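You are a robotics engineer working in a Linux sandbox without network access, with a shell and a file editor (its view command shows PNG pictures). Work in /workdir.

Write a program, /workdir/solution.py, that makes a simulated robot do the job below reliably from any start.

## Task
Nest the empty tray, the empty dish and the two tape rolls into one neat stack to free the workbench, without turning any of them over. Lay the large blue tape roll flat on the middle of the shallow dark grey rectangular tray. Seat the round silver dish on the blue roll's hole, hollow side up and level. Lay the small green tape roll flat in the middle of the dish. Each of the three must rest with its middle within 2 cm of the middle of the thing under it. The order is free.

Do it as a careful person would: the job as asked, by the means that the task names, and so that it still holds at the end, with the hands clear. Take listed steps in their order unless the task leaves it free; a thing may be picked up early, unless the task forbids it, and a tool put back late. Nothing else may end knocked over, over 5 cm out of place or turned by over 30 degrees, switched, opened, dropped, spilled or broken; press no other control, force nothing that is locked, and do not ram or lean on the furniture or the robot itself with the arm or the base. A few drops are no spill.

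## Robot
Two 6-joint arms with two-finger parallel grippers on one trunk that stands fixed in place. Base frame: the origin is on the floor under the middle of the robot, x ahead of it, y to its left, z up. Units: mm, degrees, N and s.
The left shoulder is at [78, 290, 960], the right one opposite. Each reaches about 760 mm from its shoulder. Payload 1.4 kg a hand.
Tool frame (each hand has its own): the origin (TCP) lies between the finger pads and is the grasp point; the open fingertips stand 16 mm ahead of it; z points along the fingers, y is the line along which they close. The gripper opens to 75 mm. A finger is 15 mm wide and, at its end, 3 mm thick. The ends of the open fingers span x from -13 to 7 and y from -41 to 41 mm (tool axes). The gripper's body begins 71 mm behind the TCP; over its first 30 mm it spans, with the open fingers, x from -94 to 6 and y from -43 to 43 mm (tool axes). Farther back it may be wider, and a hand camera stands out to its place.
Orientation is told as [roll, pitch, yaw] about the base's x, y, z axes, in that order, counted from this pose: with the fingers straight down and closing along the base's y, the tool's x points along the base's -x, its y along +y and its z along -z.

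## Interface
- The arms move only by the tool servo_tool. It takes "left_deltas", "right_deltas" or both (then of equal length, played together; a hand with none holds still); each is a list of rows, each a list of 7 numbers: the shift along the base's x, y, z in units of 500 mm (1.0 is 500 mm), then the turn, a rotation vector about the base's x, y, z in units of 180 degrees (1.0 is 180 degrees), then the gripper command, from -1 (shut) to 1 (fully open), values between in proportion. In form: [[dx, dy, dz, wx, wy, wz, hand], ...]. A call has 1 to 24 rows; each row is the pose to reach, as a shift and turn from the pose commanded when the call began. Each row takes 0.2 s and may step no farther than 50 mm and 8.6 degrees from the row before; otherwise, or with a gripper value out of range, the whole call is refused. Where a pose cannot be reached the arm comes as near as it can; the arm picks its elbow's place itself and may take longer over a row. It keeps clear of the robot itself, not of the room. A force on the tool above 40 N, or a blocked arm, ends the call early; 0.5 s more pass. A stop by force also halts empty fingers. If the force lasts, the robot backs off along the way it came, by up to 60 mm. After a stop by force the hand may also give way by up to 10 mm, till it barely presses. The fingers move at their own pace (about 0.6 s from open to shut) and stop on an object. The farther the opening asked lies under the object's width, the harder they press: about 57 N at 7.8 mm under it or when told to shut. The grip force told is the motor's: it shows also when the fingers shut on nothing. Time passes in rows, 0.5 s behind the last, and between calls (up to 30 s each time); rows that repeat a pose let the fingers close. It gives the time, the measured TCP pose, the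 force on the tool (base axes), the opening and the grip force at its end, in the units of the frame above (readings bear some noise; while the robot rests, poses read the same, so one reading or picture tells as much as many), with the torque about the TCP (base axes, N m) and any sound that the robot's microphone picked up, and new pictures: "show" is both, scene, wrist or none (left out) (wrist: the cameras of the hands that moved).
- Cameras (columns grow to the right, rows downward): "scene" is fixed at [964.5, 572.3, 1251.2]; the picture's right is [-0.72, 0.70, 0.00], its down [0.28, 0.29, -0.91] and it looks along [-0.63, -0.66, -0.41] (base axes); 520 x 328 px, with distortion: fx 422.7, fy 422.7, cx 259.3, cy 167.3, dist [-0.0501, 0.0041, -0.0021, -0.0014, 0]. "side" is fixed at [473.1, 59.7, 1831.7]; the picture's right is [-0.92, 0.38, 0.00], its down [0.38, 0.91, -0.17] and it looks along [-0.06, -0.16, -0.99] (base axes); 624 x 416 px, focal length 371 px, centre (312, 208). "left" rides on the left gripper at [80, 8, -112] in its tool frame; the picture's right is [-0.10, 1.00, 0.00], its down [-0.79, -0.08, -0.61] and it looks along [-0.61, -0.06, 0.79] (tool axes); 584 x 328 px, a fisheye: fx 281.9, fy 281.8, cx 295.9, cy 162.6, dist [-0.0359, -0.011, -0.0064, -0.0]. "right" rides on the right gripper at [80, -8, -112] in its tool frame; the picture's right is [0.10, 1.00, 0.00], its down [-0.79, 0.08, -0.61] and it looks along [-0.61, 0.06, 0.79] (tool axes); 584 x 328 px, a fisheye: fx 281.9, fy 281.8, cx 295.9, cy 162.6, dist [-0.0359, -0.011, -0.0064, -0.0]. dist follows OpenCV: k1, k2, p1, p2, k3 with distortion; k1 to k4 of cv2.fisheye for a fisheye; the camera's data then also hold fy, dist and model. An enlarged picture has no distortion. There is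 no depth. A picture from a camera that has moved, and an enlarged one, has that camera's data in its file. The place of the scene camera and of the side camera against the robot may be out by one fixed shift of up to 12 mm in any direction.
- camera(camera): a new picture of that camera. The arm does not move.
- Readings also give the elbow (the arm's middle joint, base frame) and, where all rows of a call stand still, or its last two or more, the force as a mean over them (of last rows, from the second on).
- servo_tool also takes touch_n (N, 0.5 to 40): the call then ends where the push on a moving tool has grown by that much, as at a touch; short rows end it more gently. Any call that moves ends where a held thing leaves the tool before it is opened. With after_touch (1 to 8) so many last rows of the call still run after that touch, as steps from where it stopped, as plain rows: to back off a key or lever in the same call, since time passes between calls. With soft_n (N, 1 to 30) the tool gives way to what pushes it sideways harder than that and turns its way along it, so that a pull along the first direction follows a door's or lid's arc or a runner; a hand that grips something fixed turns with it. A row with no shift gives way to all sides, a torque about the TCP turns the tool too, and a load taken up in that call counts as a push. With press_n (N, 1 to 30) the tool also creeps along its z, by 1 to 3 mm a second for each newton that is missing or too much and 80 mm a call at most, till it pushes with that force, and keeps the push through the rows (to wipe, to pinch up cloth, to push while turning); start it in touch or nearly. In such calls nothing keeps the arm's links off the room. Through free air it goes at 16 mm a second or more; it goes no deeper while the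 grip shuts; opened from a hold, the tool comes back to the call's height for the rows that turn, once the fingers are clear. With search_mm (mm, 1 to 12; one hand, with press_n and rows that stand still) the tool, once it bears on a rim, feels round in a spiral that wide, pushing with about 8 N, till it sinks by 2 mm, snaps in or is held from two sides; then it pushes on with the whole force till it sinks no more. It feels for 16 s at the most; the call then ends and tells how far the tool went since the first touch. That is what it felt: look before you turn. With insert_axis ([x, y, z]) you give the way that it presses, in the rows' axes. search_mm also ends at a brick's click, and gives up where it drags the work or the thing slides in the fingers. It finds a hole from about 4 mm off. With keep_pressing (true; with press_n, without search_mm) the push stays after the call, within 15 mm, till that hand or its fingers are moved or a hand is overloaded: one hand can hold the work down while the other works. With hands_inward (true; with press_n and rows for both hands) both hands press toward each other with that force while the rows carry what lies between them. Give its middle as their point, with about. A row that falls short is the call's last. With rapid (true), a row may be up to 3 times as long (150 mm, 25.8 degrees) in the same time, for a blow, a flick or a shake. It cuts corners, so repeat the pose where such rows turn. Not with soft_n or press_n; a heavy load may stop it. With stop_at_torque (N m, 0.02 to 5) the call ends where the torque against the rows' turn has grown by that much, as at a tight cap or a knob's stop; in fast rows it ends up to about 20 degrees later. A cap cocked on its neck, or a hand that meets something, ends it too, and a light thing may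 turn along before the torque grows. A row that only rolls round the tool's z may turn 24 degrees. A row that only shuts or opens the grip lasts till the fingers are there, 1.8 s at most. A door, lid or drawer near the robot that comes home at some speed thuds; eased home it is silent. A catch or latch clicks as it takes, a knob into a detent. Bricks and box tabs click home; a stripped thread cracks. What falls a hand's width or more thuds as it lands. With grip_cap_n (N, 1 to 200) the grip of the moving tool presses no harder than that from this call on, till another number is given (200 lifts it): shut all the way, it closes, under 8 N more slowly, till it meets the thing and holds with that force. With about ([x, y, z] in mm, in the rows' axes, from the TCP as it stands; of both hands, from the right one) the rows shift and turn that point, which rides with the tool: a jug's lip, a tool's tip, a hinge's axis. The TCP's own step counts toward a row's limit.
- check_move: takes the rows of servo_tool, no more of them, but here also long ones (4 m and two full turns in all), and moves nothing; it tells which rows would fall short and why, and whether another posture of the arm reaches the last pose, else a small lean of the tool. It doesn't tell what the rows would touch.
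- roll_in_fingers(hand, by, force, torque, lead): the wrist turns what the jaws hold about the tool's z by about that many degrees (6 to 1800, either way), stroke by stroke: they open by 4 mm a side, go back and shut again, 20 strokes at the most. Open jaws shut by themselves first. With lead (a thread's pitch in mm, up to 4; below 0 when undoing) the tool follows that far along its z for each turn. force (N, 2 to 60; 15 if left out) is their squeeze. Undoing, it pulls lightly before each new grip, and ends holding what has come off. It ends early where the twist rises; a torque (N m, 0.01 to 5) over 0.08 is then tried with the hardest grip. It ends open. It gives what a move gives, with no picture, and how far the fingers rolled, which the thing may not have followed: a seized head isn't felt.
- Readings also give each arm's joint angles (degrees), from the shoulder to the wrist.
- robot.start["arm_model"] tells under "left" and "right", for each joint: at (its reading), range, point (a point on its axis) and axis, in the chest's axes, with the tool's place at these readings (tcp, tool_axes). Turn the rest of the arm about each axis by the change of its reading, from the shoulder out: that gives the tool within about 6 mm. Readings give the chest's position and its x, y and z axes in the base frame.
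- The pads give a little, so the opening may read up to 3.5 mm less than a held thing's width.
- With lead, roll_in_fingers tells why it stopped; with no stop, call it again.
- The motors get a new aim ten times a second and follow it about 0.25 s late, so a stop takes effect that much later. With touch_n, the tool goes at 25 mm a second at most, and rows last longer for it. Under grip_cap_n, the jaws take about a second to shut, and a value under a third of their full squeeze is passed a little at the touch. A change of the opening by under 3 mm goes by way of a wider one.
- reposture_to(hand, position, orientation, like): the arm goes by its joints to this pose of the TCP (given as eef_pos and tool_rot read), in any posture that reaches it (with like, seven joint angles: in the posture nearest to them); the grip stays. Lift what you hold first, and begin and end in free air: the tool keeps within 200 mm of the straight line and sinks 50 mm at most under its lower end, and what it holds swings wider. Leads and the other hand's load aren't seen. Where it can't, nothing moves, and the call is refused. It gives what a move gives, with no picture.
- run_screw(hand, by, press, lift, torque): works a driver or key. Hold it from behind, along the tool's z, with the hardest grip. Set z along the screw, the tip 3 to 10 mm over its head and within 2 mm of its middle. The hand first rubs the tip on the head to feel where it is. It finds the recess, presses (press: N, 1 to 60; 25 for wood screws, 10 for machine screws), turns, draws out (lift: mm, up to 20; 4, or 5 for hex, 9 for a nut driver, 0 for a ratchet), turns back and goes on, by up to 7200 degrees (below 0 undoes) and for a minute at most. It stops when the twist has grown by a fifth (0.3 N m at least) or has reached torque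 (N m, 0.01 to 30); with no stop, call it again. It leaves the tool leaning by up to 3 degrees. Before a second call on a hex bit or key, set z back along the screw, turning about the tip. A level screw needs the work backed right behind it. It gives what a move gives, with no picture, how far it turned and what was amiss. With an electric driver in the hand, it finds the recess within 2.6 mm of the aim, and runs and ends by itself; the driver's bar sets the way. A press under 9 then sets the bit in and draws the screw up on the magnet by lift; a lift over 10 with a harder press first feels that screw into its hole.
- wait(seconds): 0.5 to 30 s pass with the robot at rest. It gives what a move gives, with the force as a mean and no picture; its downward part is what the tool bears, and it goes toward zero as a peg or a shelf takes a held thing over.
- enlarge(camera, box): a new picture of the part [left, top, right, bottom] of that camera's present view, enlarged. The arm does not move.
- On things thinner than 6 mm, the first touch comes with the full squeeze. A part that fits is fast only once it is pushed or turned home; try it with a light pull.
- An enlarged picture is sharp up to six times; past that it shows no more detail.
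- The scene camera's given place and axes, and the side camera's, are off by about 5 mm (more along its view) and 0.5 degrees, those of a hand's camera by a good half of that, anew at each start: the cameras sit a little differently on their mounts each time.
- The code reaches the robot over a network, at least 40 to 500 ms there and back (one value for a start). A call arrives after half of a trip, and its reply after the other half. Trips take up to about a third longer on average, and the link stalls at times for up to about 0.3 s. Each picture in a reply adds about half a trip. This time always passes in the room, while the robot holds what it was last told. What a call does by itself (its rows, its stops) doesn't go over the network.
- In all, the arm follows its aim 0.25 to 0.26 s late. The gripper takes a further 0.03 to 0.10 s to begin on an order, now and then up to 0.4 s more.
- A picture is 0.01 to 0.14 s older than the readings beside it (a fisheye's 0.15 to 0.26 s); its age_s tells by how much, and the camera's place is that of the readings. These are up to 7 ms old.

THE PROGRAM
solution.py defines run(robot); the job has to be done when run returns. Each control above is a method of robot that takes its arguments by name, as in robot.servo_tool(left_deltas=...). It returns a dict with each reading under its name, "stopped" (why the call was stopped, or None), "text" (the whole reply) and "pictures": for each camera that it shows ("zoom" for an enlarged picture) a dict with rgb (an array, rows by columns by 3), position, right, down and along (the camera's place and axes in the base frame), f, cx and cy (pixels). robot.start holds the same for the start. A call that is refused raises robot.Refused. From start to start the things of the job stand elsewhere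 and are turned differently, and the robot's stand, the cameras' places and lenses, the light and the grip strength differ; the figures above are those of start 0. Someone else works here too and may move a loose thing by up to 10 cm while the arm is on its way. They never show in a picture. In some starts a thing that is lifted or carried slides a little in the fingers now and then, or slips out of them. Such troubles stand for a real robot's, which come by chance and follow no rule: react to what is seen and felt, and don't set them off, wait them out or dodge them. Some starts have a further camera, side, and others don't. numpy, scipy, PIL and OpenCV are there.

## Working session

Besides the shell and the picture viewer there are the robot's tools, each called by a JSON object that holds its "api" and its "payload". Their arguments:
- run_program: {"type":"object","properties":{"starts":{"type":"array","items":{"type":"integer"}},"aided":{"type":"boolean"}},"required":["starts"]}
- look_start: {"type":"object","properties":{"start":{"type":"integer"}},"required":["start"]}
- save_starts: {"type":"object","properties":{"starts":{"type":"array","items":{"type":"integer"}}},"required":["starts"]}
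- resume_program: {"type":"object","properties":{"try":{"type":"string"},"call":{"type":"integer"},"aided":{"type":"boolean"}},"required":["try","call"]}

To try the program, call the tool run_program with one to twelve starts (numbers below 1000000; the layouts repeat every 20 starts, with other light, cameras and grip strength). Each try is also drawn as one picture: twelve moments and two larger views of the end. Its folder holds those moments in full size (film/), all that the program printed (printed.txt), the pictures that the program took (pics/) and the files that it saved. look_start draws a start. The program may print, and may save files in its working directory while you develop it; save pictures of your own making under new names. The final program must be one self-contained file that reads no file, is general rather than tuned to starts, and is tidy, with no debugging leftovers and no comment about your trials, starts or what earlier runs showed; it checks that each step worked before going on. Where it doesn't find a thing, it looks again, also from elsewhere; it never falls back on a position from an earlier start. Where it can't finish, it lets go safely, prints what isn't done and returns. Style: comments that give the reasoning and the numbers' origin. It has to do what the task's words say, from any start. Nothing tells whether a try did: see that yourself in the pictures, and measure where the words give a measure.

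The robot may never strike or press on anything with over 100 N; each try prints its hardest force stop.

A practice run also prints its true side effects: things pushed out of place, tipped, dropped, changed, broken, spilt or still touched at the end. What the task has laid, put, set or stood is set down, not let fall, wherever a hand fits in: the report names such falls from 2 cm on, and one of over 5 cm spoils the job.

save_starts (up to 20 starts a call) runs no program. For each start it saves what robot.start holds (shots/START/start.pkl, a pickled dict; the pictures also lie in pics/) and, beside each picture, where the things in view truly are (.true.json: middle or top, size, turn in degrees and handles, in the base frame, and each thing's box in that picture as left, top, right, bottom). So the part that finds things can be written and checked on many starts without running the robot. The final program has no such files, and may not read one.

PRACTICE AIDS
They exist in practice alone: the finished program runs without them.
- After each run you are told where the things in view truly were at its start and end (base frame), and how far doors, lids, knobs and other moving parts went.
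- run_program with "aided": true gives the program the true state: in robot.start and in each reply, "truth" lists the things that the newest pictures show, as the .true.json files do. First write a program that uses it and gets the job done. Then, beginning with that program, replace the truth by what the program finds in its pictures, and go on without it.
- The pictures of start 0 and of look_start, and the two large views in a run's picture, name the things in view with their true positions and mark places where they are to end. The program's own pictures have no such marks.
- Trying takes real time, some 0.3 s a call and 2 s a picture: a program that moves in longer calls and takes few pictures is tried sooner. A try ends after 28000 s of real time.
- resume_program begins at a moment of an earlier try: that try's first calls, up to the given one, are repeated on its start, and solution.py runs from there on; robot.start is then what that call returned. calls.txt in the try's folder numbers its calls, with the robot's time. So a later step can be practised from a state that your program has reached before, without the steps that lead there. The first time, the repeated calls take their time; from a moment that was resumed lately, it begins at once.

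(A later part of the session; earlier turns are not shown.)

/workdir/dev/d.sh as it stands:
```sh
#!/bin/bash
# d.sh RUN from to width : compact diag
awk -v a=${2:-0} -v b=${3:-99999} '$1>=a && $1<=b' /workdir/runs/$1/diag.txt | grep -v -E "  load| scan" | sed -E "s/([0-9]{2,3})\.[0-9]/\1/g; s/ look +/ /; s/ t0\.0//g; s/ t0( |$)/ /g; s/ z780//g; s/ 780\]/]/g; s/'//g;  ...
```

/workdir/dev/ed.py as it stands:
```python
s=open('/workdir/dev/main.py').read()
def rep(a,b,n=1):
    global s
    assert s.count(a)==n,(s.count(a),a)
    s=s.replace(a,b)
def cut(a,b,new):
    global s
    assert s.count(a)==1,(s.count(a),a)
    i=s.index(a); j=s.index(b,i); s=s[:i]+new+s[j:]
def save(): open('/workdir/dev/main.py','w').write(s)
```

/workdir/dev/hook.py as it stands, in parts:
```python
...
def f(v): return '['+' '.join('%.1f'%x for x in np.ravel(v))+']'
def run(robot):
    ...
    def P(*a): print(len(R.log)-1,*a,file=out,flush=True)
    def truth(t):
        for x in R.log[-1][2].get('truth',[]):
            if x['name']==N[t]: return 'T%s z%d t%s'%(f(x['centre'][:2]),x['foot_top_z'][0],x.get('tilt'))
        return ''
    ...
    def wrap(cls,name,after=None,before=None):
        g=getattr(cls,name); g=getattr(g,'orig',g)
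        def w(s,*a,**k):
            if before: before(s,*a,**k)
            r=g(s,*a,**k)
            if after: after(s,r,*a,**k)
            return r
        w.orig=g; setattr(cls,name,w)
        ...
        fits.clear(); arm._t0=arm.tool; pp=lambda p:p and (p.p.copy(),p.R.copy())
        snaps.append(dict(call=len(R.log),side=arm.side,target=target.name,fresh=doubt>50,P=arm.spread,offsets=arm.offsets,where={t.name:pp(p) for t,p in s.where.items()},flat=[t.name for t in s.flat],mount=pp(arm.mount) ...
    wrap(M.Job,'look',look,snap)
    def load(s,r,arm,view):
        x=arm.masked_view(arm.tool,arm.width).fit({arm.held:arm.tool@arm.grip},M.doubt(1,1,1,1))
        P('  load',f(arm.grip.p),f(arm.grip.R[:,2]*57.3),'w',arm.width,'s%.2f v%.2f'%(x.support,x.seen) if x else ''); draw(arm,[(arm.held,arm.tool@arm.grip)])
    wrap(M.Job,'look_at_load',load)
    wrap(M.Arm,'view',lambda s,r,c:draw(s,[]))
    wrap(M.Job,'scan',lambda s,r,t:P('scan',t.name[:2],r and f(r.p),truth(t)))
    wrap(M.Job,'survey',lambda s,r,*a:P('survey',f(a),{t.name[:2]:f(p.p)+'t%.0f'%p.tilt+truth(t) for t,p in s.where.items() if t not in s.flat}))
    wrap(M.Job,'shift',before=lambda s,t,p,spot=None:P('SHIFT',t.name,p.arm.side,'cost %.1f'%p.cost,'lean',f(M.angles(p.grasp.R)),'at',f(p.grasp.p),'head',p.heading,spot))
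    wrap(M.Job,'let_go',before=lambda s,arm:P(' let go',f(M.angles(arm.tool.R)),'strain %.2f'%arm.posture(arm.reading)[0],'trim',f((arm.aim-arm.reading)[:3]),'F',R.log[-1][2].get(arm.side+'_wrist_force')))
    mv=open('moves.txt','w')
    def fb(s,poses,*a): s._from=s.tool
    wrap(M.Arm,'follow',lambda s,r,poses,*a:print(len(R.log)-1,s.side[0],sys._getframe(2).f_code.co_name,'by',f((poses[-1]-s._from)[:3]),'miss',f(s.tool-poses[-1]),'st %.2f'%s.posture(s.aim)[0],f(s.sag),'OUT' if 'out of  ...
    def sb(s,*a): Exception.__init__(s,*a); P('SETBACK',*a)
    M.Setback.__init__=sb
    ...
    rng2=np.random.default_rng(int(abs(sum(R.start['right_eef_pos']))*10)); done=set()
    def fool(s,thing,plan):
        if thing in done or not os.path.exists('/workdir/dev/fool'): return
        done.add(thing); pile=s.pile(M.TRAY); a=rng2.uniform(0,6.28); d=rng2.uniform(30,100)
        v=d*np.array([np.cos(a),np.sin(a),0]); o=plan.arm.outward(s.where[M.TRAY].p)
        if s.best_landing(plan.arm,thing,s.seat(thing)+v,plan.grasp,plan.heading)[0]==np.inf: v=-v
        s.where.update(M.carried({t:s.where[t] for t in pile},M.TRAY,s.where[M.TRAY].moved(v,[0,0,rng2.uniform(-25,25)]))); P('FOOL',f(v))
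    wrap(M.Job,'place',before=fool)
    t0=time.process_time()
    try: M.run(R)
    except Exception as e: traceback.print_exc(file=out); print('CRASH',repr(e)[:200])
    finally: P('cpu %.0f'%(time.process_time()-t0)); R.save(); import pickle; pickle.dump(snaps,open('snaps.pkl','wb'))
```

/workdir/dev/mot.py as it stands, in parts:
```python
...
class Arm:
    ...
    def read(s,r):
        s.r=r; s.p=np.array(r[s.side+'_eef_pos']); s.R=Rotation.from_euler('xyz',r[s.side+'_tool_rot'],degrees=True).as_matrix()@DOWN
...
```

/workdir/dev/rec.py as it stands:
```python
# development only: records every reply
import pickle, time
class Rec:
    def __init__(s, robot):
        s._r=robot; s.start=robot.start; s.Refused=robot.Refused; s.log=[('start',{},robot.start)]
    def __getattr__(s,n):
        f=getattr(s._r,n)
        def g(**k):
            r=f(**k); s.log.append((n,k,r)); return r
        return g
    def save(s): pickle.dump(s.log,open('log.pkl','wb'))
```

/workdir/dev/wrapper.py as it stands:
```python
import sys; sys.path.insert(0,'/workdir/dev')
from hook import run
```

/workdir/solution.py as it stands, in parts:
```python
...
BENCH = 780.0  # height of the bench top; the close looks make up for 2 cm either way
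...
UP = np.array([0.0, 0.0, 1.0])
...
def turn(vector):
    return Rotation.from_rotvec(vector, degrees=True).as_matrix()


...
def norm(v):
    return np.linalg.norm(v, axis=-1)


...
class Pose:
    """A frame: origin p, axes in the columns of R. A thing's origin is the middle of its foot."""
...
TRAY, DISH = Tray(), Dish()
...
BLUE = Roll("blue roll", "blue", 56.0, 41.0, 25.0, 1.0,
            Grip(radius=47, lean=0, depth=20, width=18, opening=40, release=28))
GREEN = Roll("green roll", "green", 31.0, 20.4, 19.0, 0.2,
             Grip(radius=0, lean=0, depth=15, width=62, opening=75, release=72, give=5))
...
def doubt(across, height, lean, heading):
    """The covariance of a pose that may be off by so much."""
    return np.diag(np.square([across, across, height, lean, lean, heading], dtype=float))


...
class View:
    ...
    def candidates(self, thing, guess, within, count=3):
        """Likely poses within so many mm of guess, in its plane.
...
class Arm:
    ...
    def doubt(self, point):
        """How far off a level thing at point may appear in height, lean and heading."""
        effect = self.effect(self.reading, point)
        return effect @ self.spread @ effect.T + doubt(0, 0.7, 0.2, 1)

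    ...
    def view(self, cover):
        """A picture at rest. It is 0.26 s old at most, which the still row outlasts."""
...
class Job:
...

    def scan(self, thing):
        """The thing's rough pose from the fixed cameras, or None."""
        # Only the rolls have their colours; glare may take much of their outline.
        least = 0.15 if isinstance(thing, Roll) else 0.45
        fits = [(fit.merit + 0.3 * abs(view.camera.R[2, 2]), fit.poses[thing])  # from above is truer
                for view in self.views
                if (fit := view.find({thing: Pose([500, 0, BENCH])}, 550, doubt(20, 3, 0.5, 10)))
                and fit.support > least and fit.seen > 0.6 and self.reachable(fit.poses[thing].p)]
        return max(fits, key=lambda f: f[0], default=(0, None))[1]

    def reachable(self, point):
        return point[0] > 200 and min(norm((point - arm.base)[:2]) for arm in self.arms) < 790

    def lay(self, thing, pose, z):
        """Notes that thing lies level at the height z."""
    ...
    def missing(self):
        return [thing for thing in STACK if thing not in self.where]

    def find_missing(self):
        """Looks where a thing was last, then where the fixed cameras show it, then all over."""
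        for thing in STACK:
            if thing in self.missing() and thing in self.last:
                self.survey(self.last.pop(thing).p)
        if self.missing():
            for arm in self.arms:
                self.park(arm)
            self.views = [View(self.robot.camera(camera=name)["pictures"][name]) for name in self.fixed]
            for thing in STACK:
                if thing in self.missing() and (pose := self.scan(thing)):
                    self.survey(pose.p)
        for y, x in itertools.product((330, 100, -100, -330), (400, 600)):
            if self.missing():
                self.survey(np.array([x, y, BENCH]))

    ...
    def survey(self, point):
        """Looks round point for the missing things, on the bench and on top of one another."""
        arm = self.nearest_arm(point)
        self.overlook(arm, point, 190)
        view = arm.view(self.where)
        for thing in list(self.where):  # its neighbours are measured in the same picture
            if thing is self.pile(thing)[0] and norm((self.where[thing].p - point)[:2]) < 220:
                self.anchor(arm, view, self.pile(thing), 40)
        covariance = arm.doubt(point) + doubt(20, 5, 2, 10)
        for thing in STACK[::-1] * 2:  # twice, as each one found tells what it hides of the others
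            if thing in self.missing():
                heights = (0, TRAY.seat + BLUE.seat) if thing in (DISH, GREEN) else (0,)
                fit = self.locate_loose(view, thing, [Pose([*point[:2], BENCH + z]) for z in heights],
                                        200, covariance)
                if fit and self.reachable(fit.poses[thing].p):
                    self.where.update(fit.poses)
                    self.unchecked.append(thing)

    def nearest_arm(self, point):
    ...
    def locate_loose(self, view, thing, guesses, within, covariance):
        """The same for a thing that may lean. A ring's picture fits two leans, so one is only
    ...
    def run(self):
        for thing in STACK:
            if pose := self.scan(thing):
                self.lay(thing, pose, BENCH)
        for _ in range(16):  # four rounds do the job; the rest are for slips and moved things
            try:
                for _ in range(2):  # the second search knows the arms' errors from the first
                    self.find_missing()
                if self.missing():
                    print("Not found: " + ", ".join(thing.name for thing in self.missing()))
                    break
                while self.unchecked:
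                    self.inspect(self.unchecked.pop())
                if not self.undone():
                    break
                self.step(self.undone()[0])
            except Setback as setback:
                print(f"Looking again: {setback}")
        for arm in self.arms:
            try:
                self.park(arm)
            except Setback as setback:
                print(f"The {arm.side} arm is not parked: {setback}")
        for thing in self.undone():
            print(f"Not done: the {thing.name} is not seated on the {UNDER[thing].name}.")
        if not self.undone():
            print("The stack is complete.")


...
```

```bash
cd /workdir/dev; python3 - <<'E'
from ed import *
cut('''    def scan(self, thing):''','''    def reachable(''','''    def scan(self, thing, least):
        """The thing's rough pose from the fixed cameras, or None if their shares of its outline
        add up to less than least. A dark corner shows up to 0.7 of a tray's outline to one camera."""
        if isinstance(thing, Roll):  # nothing else has its colour, and glare may take much of its outline
            least = 0.15
        found = [[(fit.support * fit.seen, fit.poses[thing])
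                  for pose in view.candidates(thing, Pose([500, 0, BENCH]), 550, 4) for catch in (16, 7)
                  if (fit := view.fit({thing: pose}, doubt(20, 3, 0.5, 10), catch))
                  and self.reachable(fit.poses[thing].p)] for view in self.views]
        best = None
        for share, pose in itertools.chain(*found):
            # A camera that looks flatly over the bench may be 80 mm off.
            agreeing = [max(near, key=lambda f: f[0]) for fits in found
                        if (near := [f for f in fits if norm(f[1].p - pose.p) < 80])]
            total = sum(share for share, _ in agreeing)
            if total > least:  # the side camera comes first: it looks from above, which is truer
                least, best = total, agreeing[0][1]
        return best

''')
rep("for share, pose in itertools.chain(*found):","for _, pose in itertools.chain(*found):")
rep('''    def reachable(self, point):
        return point[0] > 200 and min(norm((point - arm.base)[:2]) for arm in self.arms) < 790
''','''    def reachable(self, point):
        """The reach is 700 mm at most; 60 more allow for a rough measurement."""
        return point[0] > 200 and min(norm((point - arm.base)[:2]) for arm in self.arms) < 760
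''')
rep("if thing in self.missing() and (pose := self.scan(thing)):","if thing in self.missing() and (pose := self.scan(thing, 0.4)):")
rep('''            if pose := self.scan(thing):
''','''            if pose := self.scan(thing, 0.8):  # what is less sure is sought with more care
''')
rep('''                heights = (0, TRAY.seat + BLUE.seat) if thing in (DISH, GREEN) else (0,)
                fit = self.locate_loose(view, thing, [Pose([*point[:2], BENCH + z]) for z in heights],
                                        200, covariance)
                if fit and self.reachable(fit.poses[thing].p):
''','''                heights = (0, TRAY.seat + BLUE.seat) if thing in (DISH, GREEN) else (0,)
                guesses = [Pose([*point[:2], BENCH + z], turn(yaw * UP))
                           for z in heights for yaw in thing.yaws if yaw % 90 == 0]
                fit = self.locate_loose(view, thing, guesses, 200, covariance)
                # One corner doesn't tell the tray from other dark things.
                if fit and self.reachable(fit.poses[thing].p) and (thing is not TRAY or fit.support * fit.seen > 0.45):
''')
save()
s=open('hook.py').read()
s=s.replace("lambda s,r,t:P('scan'","lambda s,r,t,*a:P('scan'")
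s=s.replace("    t0=time.process_time()\n","""    if os.path.exists('/workdir/dev/blind'):
        o=M.Job.scan.orig; M.Job.scan=lambda s,t,l:None; M.Job.scan.orig=o
    wrap(M.Job,'locate_loose',lambda s,x,view,t,g,w,c:w==200 and x and P('   found',t.name,f(x.poses[t].p),'%d/%d/%.1f'%(x.support*100,x.seen*100,x.surprise),truth(t)))
    t0=time.process_time()
""")
open('hook.py','w').write(s)
E
cat > s3.py <<'E'
import pickle,numpy as np,itertools
R=pickle.load(open('/workdir/dev/s1.pkl','rb')); I=sorted({r[0] for r in R})
reach=lambda p:min(np.hypot(p[0]-60,p[1]-y) for y in(300,-300))
for cams in (('side','scene'),('scene',)):
  for t in ('tray','blue roll','dish','green roll'):
    res=[]
    for i in I:
        found=[[(r[4]*r[5],r[7],r[8]) for r in R if r[:3]==(i,n,t) and r[3]<4 and r[7][0]>200 and reach(r[7])<760] for n in cams]
        least,best=0,999
        for _,p,_ in itertools.chain(*found):
            ag=[max(near,key=lambda f:f[0]) for fits in found if (near:=[f for f in fits if np.linalg.norm(f[1]-p)<80])]
            if sum(a[0] for a in ag)>least: least,best=sum(a[0] for a in ag),ag[0][2]
        res.append((i,round(float(least),2),round(best)))
    th=0.15 if 'roll' in t else 0.8
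    print(cams,t,'unsure',sum(r[1]<=th for r in res),'wrong',[r for r in res if r[2]>50])
E
python3 s3.py; touch blind; cp wrapper.py ../solution.py
```

```text
('side', 'scene') tray unsure 0 wrong []
('side', 'scene') blue roll unsure 0 wrong []
('side', 'scene') dish unsure 0 wrong []
('side', 'scene') green roll unsure 0 wrong []
('scene',) tray unsure 24 wrong [(206, 1.0, 66)]
('scene',) blue roll unsure 0 wrong [(31, 0.21, 84), (80, 0.53, 51)]
('scene',) dish unsure 62 wrong [(206, 0.67, 95), (233, 0.68, 62)]
('scene',) green roll unsure 0 wrong [(1, 0.26, 51), (206, 0.56, 59), (210, 0.27, 73), (1808, 0.26, 52)]
```

{"api": "run_program", "payload": {"starts": [205,212,215,208,209,202], "aided": true}}

```text
start 205: the program ran to its end; ended at 193 s after 121 calls; force stops 0; side effects: none; picture: runs/025_start205/film.png
truly, at the start (base frame, mm): masking tape middle [599.0, -122.0, 792.0], turned -60.0 degrees; antistatic tray middle [386.0, 100.0, 788.0], turned 72.0 degrees; screw dish middle [384.0, 416.0, 794.0], turned 118.0 degrees; insulating tape middle [420.0, -45.0, 789.0], turned 22.0 degrees; six-pin plug middle [560.0, -440.0, 785.0], turned -90.0 degrees; two-pin plug middle [561.0, -456.0, 785.0], turned -90.0 degrees; spare eight-pin plug middle [558.0, -346.0, 785.0], turned -90.0 degrees; usb stick middle [555.0, -565.0, 784.0], turned -160.0 degrees; spare plug lead middle [591.0, -390.0, 784.0]; spare plug lead middle [594.0, -388.0, 783.0]; spare plug lead middle [596.0, -387.0, 782.0]; spare plug lead middle [598.0, -385.0, 782.0]; mains lead middle [661.0, 257.0, 790.0]; wall plug middle [610.0, 470.0, 835.0], turned -90.0 degrees
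truly, at the end (base frame, mm): masking tape middle [386.0, 101.0, 798.0], turned -61.0 degrees; antistatic tray middle [386.0, 100.0, 788.0], turned 72.0 degrees; screw dish middle [385.0, 103.0, 825.0], turned 118.0 degrees; insulating tape middle [383.0, 102.0, 826.0], turned 22.0 degrees; six-pin plug middle [560.0, -440.0, 785.0], turned -90.0 degrees; two-pin plug middle [561.0, -456.0, 785.0], turned -90.0 degrees; spare eight-pin plug middle [558.0, -346.0, 785.0], turned -90.0 degrees; usb stick middle [555.0, -565.0, 784.0], turned -160.0 degrees; wall plug middle [610.0, 470.0, 835.0], turned -90.0 degrees; spare plug lead middle [591.0, -390.0, 784.0]; spare plug lead middle [594.0, -388.0, 783.0]; spare plug lead middle [596.0, -387.0, 782.0]; spare plug lead middle [598.0, -385.0, 782.0]
truly, parts that move: bench socket switch turns from -12 (shut) to 12 (open) degrees: -12 at the start, -12 to -12 on the way, -12 at the end; power supply switch turns from -12 (shut) to 12 (open) degrees: -12 at the start, -12 to -12 on the way, -12 at the end; six-pin plug latch turns from 0 (shut) to 14 (open) degrees: -0 at the start, -0 to -0 on the way, -0 at the end; spare plug latch turns from 0 (shut) to 14 (open) degrees: -0 at the start, -0 to -0 on the way, -0 at the end
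The stack is complete.

start 212: the program ran to its end; ended at 454 s after 305 calls; force stops 0; side effects: none; picture: runs/025_start212/film.png
truly, at the start (base frame, mm): masking tape middle [654.0, -200.0, 792.0], turned 77.0 degrees; antistatic tray middle [694.0, 34.0, 788.0], turned -96.0 degrees; screw dish middle [555.0, 204.0, 794.0], turned -19.0 degrees; insulating tape middle [439.0, 44.0, 789.0], turned 105.0 degrees
truly, at the end (base frame, mm): masking tape middle [686.0, 43.0, 798.0], turned 66.0 degrees; antistatic tray middle [686.0, 43.0, 788.0], turned -96.0 degrees; screw dish middle [688.0, 41.0, 825.0], turned 32.0 degrees; insulating tape middle [687.0, 44.0, 826.0], turned 81.0 degrees
truly, parts that move: bench socket switch turns from -12 (shut) to 12 (open) degrees: -12 at the start, -12 to -12 on the way, -12 at the end; spare plug latch turns from 0 (shut) to 14 (open) degrees: -0 at the start, -0 to -0 on the way, -0 at the end; six-pin plug latch turns from 0 (shut) to 14 (open) degrees: -0 at the start, -0 to -0 on the way, -0 at the end; power supply switch turns from -12 (shut) to 12 (open) degrees: -12 at the start, -12 to -12 on the way, -12 at the end
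Looking again: the blue roll would not go down on the tray
Looking again: the left arm did not get where it was sent
The stack is complete.

start 215: the program ran to its end; ended at 237 s after 132 calls; force stops 0; side effects: none; picture: runs/025_start215/film.png
truly, at the start (base frame, mm): masking tape middle [498.0, -162.0, 792.0], turned -124.0 degrees; antistatic tray middle [366.0, 54.0, 788.0], turned -104.0 degrees; screw dish middle [373.0, 267.0, 794.0], turned 32.0 degrees; insulating tape middle [369.0, -153.0, 789.0], turned -92.0 degrees; six-pin plug middle [560.0, -490.0, 785.0], turned -90.0 degrees; two-pin plug middle [561.0, -506.0, 785.0], turned -90.0 degrees; spare eight-pin plug middle [558.0, -396.0, 785.0], turned -90.0 degrees; usb stick middle [555.0, -615.0, 784.0], turned -160.0 degrees; spare plug lead middle [591.0, -440.0, 784.0]; spare plug lead middle [594.0, -438.0, 783.0]; spare plug lead middle [596.0, -437.0, 782.0]; spare plug lead middle [598.0, -435.0, 782.0]; mains lead middle [661.0, 207.0, 790.0]; wall plug middle [610.0, 420.0, 835.0], turned -90.0 degrees
truly, at the end (base frame, mm): masking tape middle [369.0, 58.0, 798.0], turned -56.0 degrees; antistatic tray middle [366.0, 54.0, 788.0], turned -104.0 degrees; screw dish middle [368.0, 59.0, 825.0], turned 34.0 degrees; insulating tape middle [367.0, 58.0, 826.0], turned -91.0 degrees; spare eight-pin plug middle [558.0, -396.0, 785.0], turned -90.0 degrees; six-pin plug middle [560.0, -490.0, 785.0], turned -90.0 degrees; spare plug lead middle [591.0, -440.0, 784.0]; spare plug lead middle [594.0, -438.0, 783.0]; spare plug lead middle [596.0, -437.0, 782.0]; spare plug lead middle [598.0, -435.0, 782.0]; usb stick middle [555.0, -615.0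, 784.0], turned -160.0 degrees
truly, parts that move: bench socket switch turns from -12 (shut) to 12 (open) degrees: -12 at the start, -12 to -12 on the way, -12 at the end; spare plug latch turns from 0 (shut) to 14 (open) degrees: -0 at the start, -0 to -0 on the way, -0 at the end; six-pin plug latch turns from 0 (shut) to 14 (open) degrees: -0 at the start, -0 to -0 on the way, -0 at the end; power supply switch turns from -12 (shut) to 12 (open) degrees: -12 at the start, -12 to -12 on the way, -12 at the end
The stack is complete.

start 208: the program ran to its end; ended at 228 s after 117 calls; force stops 0; side effects: none; picture: runs/025_start208/film.png
truly, at the start (base frame, mm): masking tape middle [579.0, -133.0, 792.0], turned -124.0 degrees; antistatic tray middle [394.0, 67.0, 788.0], turned 103.0 degrees; screw dish middle [464.0, 343.0, 794.0], turned -30.0 degrees; insulating tape middle [353.0, -117.0, 789.0], turned 68.0 degrees; spare plug latch middle [610.0, -396.0, 792.0], turned to -0.0 degrees (shut 0.0, open 14.0); spare eight-pin plug middle [608.0, -396.0, 785.0], turned -90.0 degrees; six-pin plug middle [610.0, -490.0, 785.0], turned -90.0 degrees; spare plug lead middle [641.0, -440.0, 784.0]; spare plug lead middle [644.0, -438.0, 783.0]; spare plug lead middle [646.0, -437.0, 782.0]; spare plug lead middle [648.0, -435.0, 782.0]; usb stick middle [605.0, -615.0, 784.0], turned -160.0 degrees
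truly, at the end (base frame, mm): masking tape middle [396.0, 68.0, 798.0], turned -84.0 degrees; antistatic tray middle [394.0, 67.0, 788.0], turned 103.0 degrees; screw dish middle [396.0, 69.0, 825.0], turned -22.0 degrees; insulating tape middle [395.0, 70.0, 826.0], turned 69.0 degrees; spare plug latch middle [610.0, -396.0, 792.0], turned to -0.0 degrees (shut 0.0, open 14.0); spare eight-pin plug middle [608.0, -396.0, 785.0], turned -90.0 degrees; six-pin plug middle [610.0, -490.0, 785.0], turned -90.0 degrees; wall plug middle [660.0, 420.0, 835.0], turned -90.0 degrees; spare plug lead middle [641.0, -440.0, 784.0]; spare plug lead middle [644.0, -438.0, 783.0]; spare plug lead middle [646.0, -437.0, 782.0]; spare plug lead middle [648.0, -435.0, 782.0]; usb stick middle [605.0, -615.0, 784.0], turned -160.0 degrees
truly, parts that move: spare plug latch turns from 0 (shut) to 14 (open) degrees: -0 at the start, -0 to -0 on the way, -0 at the end; bench socket switch turns from -12 (shut) to 12 (open) degrees: -12 at the start, -12 to -12 on the way, -12 at the end; six-pin plug latch turns from 0 (shut) to 14 (open) degrees: -0 at the start, -0 to -0 on the way, -0 at the end; power supply switch turns from -12 (shut) to 12 (open) degrees: -12 at the start, -12 to -12 on the way, -12 at the end
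The stack is complete.

start 209: the program ran to its end; ended at 251 s after 150 calls; force stops 0; side effects: none; picture: runs/025_start209/film.png
truly, at the start (base frame, mm): masking tape middle [654.0, -340.0, 792.0], turned -174.0 degrees; antistatic tray middle [575.0, -55.0, 788.0], turned -68.0 degrees; screw dish middle [484.0, 317.0, 794.0], turned 24.0 degrees; insulating tape middle [383.0, -259.0, 789.0], turned -107.0 degrees
truly, at the end (base frame, mm): masking tape middle [578.0, -54.0, 798.0], turned -174.0 degrees; antistatic tray middle [575.0, -55.0, 788.0], turned -68.0 degrees; screw dish middle [576.0, -52.0, 825.0], turned 40.0 degrees; insulating tape middle [575.0, -52.0, 826.0], turned -51.0 degrees
truly, parts that move: bench socket switch turns from -12 (shut) to 12 (open) degrees: -12 at the start, -12 to -12 on the way, -12 at the end; spare plug latch turns from 0 (shut) to 14 (open) degrees: -0 at the start, -0 to -0 on the way, -0 at the end; six-pin plug latch turns from 0 (shut) to 14 (open) degrees: -0 at the start, -0 to -0 on the way, -0 at the end; power supply switch turns from -12 (shut) to 12 (open) degrees: -12 at the start, -12 to -12 on the way, -12 at the end
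The stack is complete.

start 202: the program ran to its end; ended at 263 s after 144 calls; force stops 0; side effects: none; picture: runs/025_start202/film.png
truly, at the start (base frame, mm): masking tape middle [591.0, -165.0, 792.0], turned 128.0 degrees; antistatic tray middle [490.0, 120.0, 788.0], turned 79.0 degrees; screw dish middle [504.0, 396.0, 794.0], turned 49.0 degrees; insulating tape middle [541.0, -15.0, 789.0], turned -177.0 degrees; six-pin plug middle [610.0, -440.0, 785.0], turned -90.0 degrees; two-pin plug middle [611.0, -456.0, 785.0], turned -90.0 degrees; spare eight-pin plug middle [608.0, -346.0, 785.0], turned -90.0 degrees; usb stick middle [605.0, -565.0, 784.0], turned -160.0 degrees; spare plug lead middle [641.0, -390.0, 784.0]; spare plug lead middle [644.0, -388.0, 783.0]; spare plug lead middle [646.0, -387.0, 782.0]; spare plug lead middle [648.0, -385.0, 782.0]; mains lead middle [711.0, 257.0, 790.0]; wall plug middle [660.0, 470.0, 835.0], turned -90.0 degrees
truly, at the end (base frame, mm): masking tape middle [490.0, 122.0, 798.0], turned 165.0 degrees; antistatic tray middle [490.0, 120.0, 788.0], turned 79.0 degrees; screw dish middle [488.0, 123.0, 825.0], turned 65.0 degrees; insulating tape middle [487.0, 123.0, 826.0], turned -177.0 degrees; six-pin plug middle [610.0, -440.0, 785.0], turned -90.0 degrees; spare eight-pin plug middle [608.0, -346.0, 785.0], turned -90.0 degrees; usb stick middle [605.0, -565.0, 784.0], turned -160.0 degrees; wall plug middle [660.0, 470.0, 835.0], turned -90.0 degrees; spare plug lead middle [641.0, -390.0, 784.0]; spare plug lead middle [644.0, -388.0, 783.0]; spare plug lead middle [646.0, -387.0, 782.0]
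truly, parts that move: bench socket switch turns from -12 (shut) to 12 (open) degrees: -12 at the start, -12 to -12 on the way, -12 at the end; spare plug latch turns from 0 (shut) to 14 (open) degrees: -0 at the start, -0 to -0 on the way, -0 at the end; power supply switch turns from -12 (shut) to 12 (open) degrees: -12 at the start, -12 to -12 on the way, -12 at the end; six-pin plug latch turns from 0 (shut) to 14 (open) degrees: -0 at the start, -0 to -0 on the way, -0 at the end
Looking again: stopped in row 9 (left hand): the held thing left the tool; the commanded pose is now the measured one
The stack is complete.
```

```bash
cd /workdir/dev && cp main.py main_v8.py && ls; ./d.sh 025_start212; wc -l main.py
```

```text
__pycache__
a.png
b.png
blind
col.py
d.sh
e1.py
e2.py
e3.py
ed.py
f1.py
f2.py
f3.py
f4.py
g1.py
g2.py
g3.py
g4.py
g5.py
g6.py
g7.py
h1.py
h1_011.pkl
h1_012.pkl
h2.py
h3.py
h4.py
hook.py
kin.py
m1.py
m2.py
m_left0.png
m_left1.png
m_right0.png
m_right1.png
m_scene0.png
m_scene1.png
m_side0.png
m_side1.png
main.py
main_v1.py
main_v2.py
main_v3.py
main_v4.py
main_v5.py
main_v6.py
main_v7.py
main_v8.py
mont.py
mot.py
ov.py
p1.py
reach.py
rec.py
replay.py
s1.pkl
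s1.py
s2.py
s3.py
sheet.py
t1.py
t1.txt
t2.py
t3.py
t4.py
t5.py
t6.py
t7.py
tab.py
wrapper.py
x1
x1.txt
x2
x2.txt
6 found dish [569 210 786] 88/57/0.8 T[555 204] 
6 survey [400 330] {di: [569 210 786]t2T[555 204] t0}
8 survey [600 330] {di: [569 210 786]t2T[555 204] t0}
10 found green roll [444 36 783] 97/100/0.9 T[439 44] 
10 survey [400 100] {di: [569 210 786]t2T[555 204] t0, gr: [444 36 783]t3T[439 44] t0}
12 found tray [707 38 783] 97/87/0.8 T[694 34] 
12 survey [600 100] {di: [569 210 786]t2T[555 204] t0, gr: [444 36 783]t3T[439 44] t0, tr: [707 38 783]t2T[694 34] t0}
14 survey [400 -100] {di: [569 210 786]t2T[555 204] t0, gr: [444 36 783]t3T[439 44] t0, tr: [707 38 783]t2T[694 34] t0}
16 found blue roll [672 -197 788] 82/100/0.7 T[654 -200] 
16 survey [600 -100] {di: [569 210 786]t2T[555 204] t0, gr: [444 36 783]t3T[439 44] t0, tr: [707 38 783]t2T[694 34] t0, bl: [672 -197 788]t2T[654 -200] t0}
19 r F de[0.0 0.0 0.0 0.0] b:96/93/0.7 | bl [660 -202 783] t2.5 T[654 -200] 
21 r F de[0.0 0.0 0.0 0.0] t:100/59/0.6 | tr [706 35 784] t1.3 T[694 34] 
23 r F de[-0.3 0.0 0.0 0.0] g:96/100/0.8 | gr [443 52 782] t2.4 T[439 44] 
26 l F de[0.0 0.0 0.0 0.0] d:83/93/0.4 | di [558 197 781] t2.3 T[555 204] 
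28 l F de[-1.8 1.5 0.2 -4.9] t:95/70/1.0 | tr [694 25] T[694 34] 
28 SHIFT blue roll right cost 1.0 [0.0 -38 0.0] head -16 [500. -80. 780.]
31 r F de[-4.3 0.3 2.0 -0.2] b:96/100/0.7 | bl [660 -199] T[654 -200] 
35 r C de[-0.0 -0.1 0.1 0.2] b:99/93/0.4 | bl [656 -198] T[654 -200] 
39 r C de[-0.1 0.0 -0.0 -0.1] b:96/83/0.3 | bl [656 -198] T[654 -200] 
41 r C de[0.0 -0.0 0.0 0.0] b:96/83/0.4 | bl [656 -197] T[654 -200] 
55 let go [0.3 -38 -15] strain 0.00 trim [-3.2 -0.6 -5.9] F [1.2, 0.8, 1.7]
59 r F de[0.1 0.0 0.0 0.1] b:98/82/0.3 | bl [500 -79] t0.5 T[501 -83] 
59 SHIFT blue roll left cost 5.1 [0.0 -50 0.0] head -16 None
63 l F de[-3.4 0.7 0.0 -0.1] b:92/100/0.8 | bl [499 -90] T[501 -83] 
67 l C de[0.1 0.1 0.0 -0.0] b:91/94/0.3 | bl [501 -88] T[501 -83] 
71 l C de[-0.1 -0.1 -0.2 -0.1] b:66/94/0.2 | bl [500 -88] T[501 -83] 
76 l F de[1.3 -0.1 0.4 0.2] t:96/53/1.0 | tr [692 32] T[694 34] | H bl [694 114 830] t3.0 T[695 115] z825 t3
80 l C de[-0.3 0.0 0.2 0.1] t:100/50/0.4 | tr [694 30] T[694 34] | H bl [691 32 800] t0.9 T[692 36] z799 t1
85 l C de[2.6 -0.1 -0.3 0.1] t:100/44/0.4 | tr [694 30] T[694 34] | H bl [701 27 825] t2.4 T[701 32] z822 t2
90 l C de[-3.3 0.2 0.3 0.1] t:100/50/0.2 | tr [694 30] T[694 34] | H bl [691 31 797] t0.7 T[692 34] z795 t1
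95 l C de[-1.1 0.0 0.1 0.0] t:100/51/0.4 | tr [694 30] T[694 34] | H bl [692 31 795] t0.6 T[693 35] z794 t1
105 l F de[0.3 0.0 0.0 -0.0] t:100/55/0.3 | tr [695 31] T[696 33] | H bl [698 117 822] t7.4 T[698 117] z813 t7
110 l C de[-1.0 0.0 0.1 0.0] t:100/36/0.2 | tr [697 28] T[696 33] | H bl [676 40 797] t1.8 T[675 45] z796 t2
112 l F de[-1.0 -0.0 0.2 -0.1] t:100/46/0.6 | tr [695 30] T[696 33] | H bl [671 109 826] t0.4 T[672 111] z825 
116 l C de[-1.8 0.1 0.2 -0.1] t:95/41/0.3 | tr [697 28] T[696 33] | H bl [666 44 795] t0.8 T[665 49] z795 t1
118 l F de[-1.7 0.0 0.4 -0.1] t:100/47/0.4 | tr [695 31] T[696 33] | H bl [672 109 827] t0.4 T[672 111] z827 
121 l C de[-0.3 0.0 0.1 -0.0] t:97/36/0.2 | tr [696 28] T[696 33] | H bl [665 45 803] t0.7 T[665 51] z802 t1
121 SETBACK the blue roll would not go down on the tray
134 let go [0.6 -39 -16] strain 0.42 trim [-1.1 0.9 -5.2] F [-1.7, 2.4, -0.1]
139 l F de[0.0 0.0 0.0 0.0] b:95/98/0.7 | bl [501 -79 778] t0.9 T[504 -74] 
139 SHIFT blue roll left cost 4.8 [0.0 -50 0.0] head -16 None
141 l F de[-0.2 0.1 -0.2 0.1] b:90/100/0.4 | bl [502 -81] T[504 -74] 
145 l C de[0.4 0.0 -0.1 -0.0] b:91/94/0.3 | bl [503 -78] T[504 -74] 
149 l C de[-0.6 0.0 0.1 0.0] b:92/95/1.0 | bl [503 -79] T[504 -74] 
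154 l C de[0.4 -0.0 -0.0 -0.0] b:72/96/0.5 | bl [502 -80] T[504 -74] 
159 l F de[2.4 -0.2 -0.1 0.0] t:100/54/0.9 | tr [694 32] T[696 33] | H bl [696 117 827] t4.8 T[697 118] z821 t4
163 l C de[-1.8 -0.1 -0.5 0.2] t:100/51/0.3 | tr [700 27] T[696 34] | H bl [694 32 802] t0.1 T[690 39] z792 t1
168 l C de[-0.1 0.1 0.1 0.1] t:100/55/1.3 | tr [699 29] T[696 34] | H bl [692 31 790] t0.2 T[690 35] z789 
173 l C de[2.9 -0.1 -0.3 -0.0] t:97/46/0.3 | tr [698 31] T[696 34] | H bl [690 34 810] t0.3 T[689 36] z809 
178 l C de[-6.2 0.4 0.8 0.0] t:100/55/0.3 | tr [698 31] T[696 34] | H bl [691 33 800] t5.1 T[689 36] z793 t5
182 SETBACK the left arm did not get where it was sent
195 let go [0.3 -41 -16] strain 0.36 trim [-3.1 -0.1 -4.3] F [5.4, -6.8, 1.0]
199 l F de[-0.1 -0.0 0.0 0.0] b:94/97/1.0 | bl [505 -80 779] t0.6 T[508 -76] 
199 SHIFT blue roll left cost 6.1 [0.0 -50 0.0] head -16 None
201 l F de[-0.6 -0.0 -0.0 0.0] b:90/100/0.2 | bl [506 -82] T[508 -76] 
206 l C de[0.1 -0.0 0.0 -0.0] b:94/97/0.1 | bl [506 -81] T[508 -76] 
213 l C de[-0.0 -0.0 -0.0 0.0] b:71/94/0.1 | bl [506 -81] T[508 -76] 
218 l F de[2.5 -0.1 0.1 0.1] t:100/61/0.6 | tr [685 42] T[686 43] | H bl [699 123 831] t1.8 T[699 122] z832 t1
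223 l C de[-1.0 0.1 0.0 0.1] t:100/53/0.7 | tr [684 40] T[686 43] | H bl [683 42 802] t1.3 T[685 46] z800 t3
228 l C de[-1.4 0.1 0.1 -0.0] t:100/53/0.9 | tr [684 40] T[686 43] | H bl [682 39 799] t0.8 T[684 43] z798 t1
233 l C de[-0.6 -0.0 0.1 -0.1] t:100/52/0.4 | tr [685 39] T[686 43] | H bl [683 39 800] t0.5 T[686 43] z800 
237 let go [-1.1 -49 -47] strain 0.67 trim [2.4 -1.9 -0.2] F [-0.5, 0.6, 1.3]
245 l F de[2.4 -0.2 -0.5 0.0] t+b:89/170/0.3 t:86/53/1.3 b:93/100/1.0 | bl [685 37 788] t1.0 T[686 43] z786 
245 SHIFT dish left cost 1.0 [-31 -9.0 2.8] head 16 None
247 l F de[1.2 -0.1 0.1 0.0] d:73/100/0.6 | di [555 205] T[555 204] 
253 l C de[-0.3 -0.0 0.2 0.0] d:80/82/0.5 | di [555 203] T[555 204] 
259 l C de[-0.2 0.0 0.1 0.0] d:80/78/0.3 | di [555 203] T[555 204] 
264 l F de[-2.8 0.4 0.1 -0.4] t+b:87/103/0.7 | bl [689 40 786] T[686 43] z786 | H di [687 35 838] t1.3 T[684 37] z836 t2
267 l C de[-0.3 0.0 0.1 0.0] t+b:99/73/0.3 | bl [689 41 786] T[686 43] z786 | H di [687 40 817] t0.7 T[684 43] z816 t1
269 let go [-28 -10 66] strain 0.64 trim [2.3 -2.1 5.3] F [10, -3.6, 1.4]
273 l F de[-1.3 -0.5 -0.5 0.2] t+b+d:83/168/0.7 t+b:89/95/0.8 d:86/80/0.3 | di [687 33 810] t0.9 T[688 41] z811 
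273 SHIFT green roll left cost 4.9 [0.0 -50 0.0] head 0 None
275 l F de[-1.3 0.5 0.5 -0.1] g:97/100/0.8 | gr [438 38] T[439 44] 
279 l C de[0.6 -0.0 0.1 -0.0] g:92/100/0.3 | gr [439 39] T[439 44] 
283 l C de[0.1 -0.0 -0.0 -0.0] g:63/89/0.1 | gr [439 38] T[439 44] 
288 l F de[-0.3 -0.1 0.1 0.0] t+b+d:94/102/0.3 | di [688 40 811] T[688 41] z811 | H gr [687 34 861] t1.4 T[685 36] z860 t5
292 l C de[0.6 -0.0 0.1 -0.1] t+b+d:86/130/0.6 | di [687 39 811] T[688 41] z811 | H gr [686 41 842] t0.9 T[684 44] z842 t3
299 let go [-0.4 -53 -23] strain 0.48 trim [-2.0 -0.2 -7.4] F [0.0, 0.4, 1.5]
304 l F de[1.3 -0.0 -0.2 0.1] t+b+d+g:87/272/1.1 t+b+d:91/158/0.7 g:91/93/0.4 | gr [687 36 816] t1.7 T[687 44] z817 
305 cpu 82
1347 main.py
```

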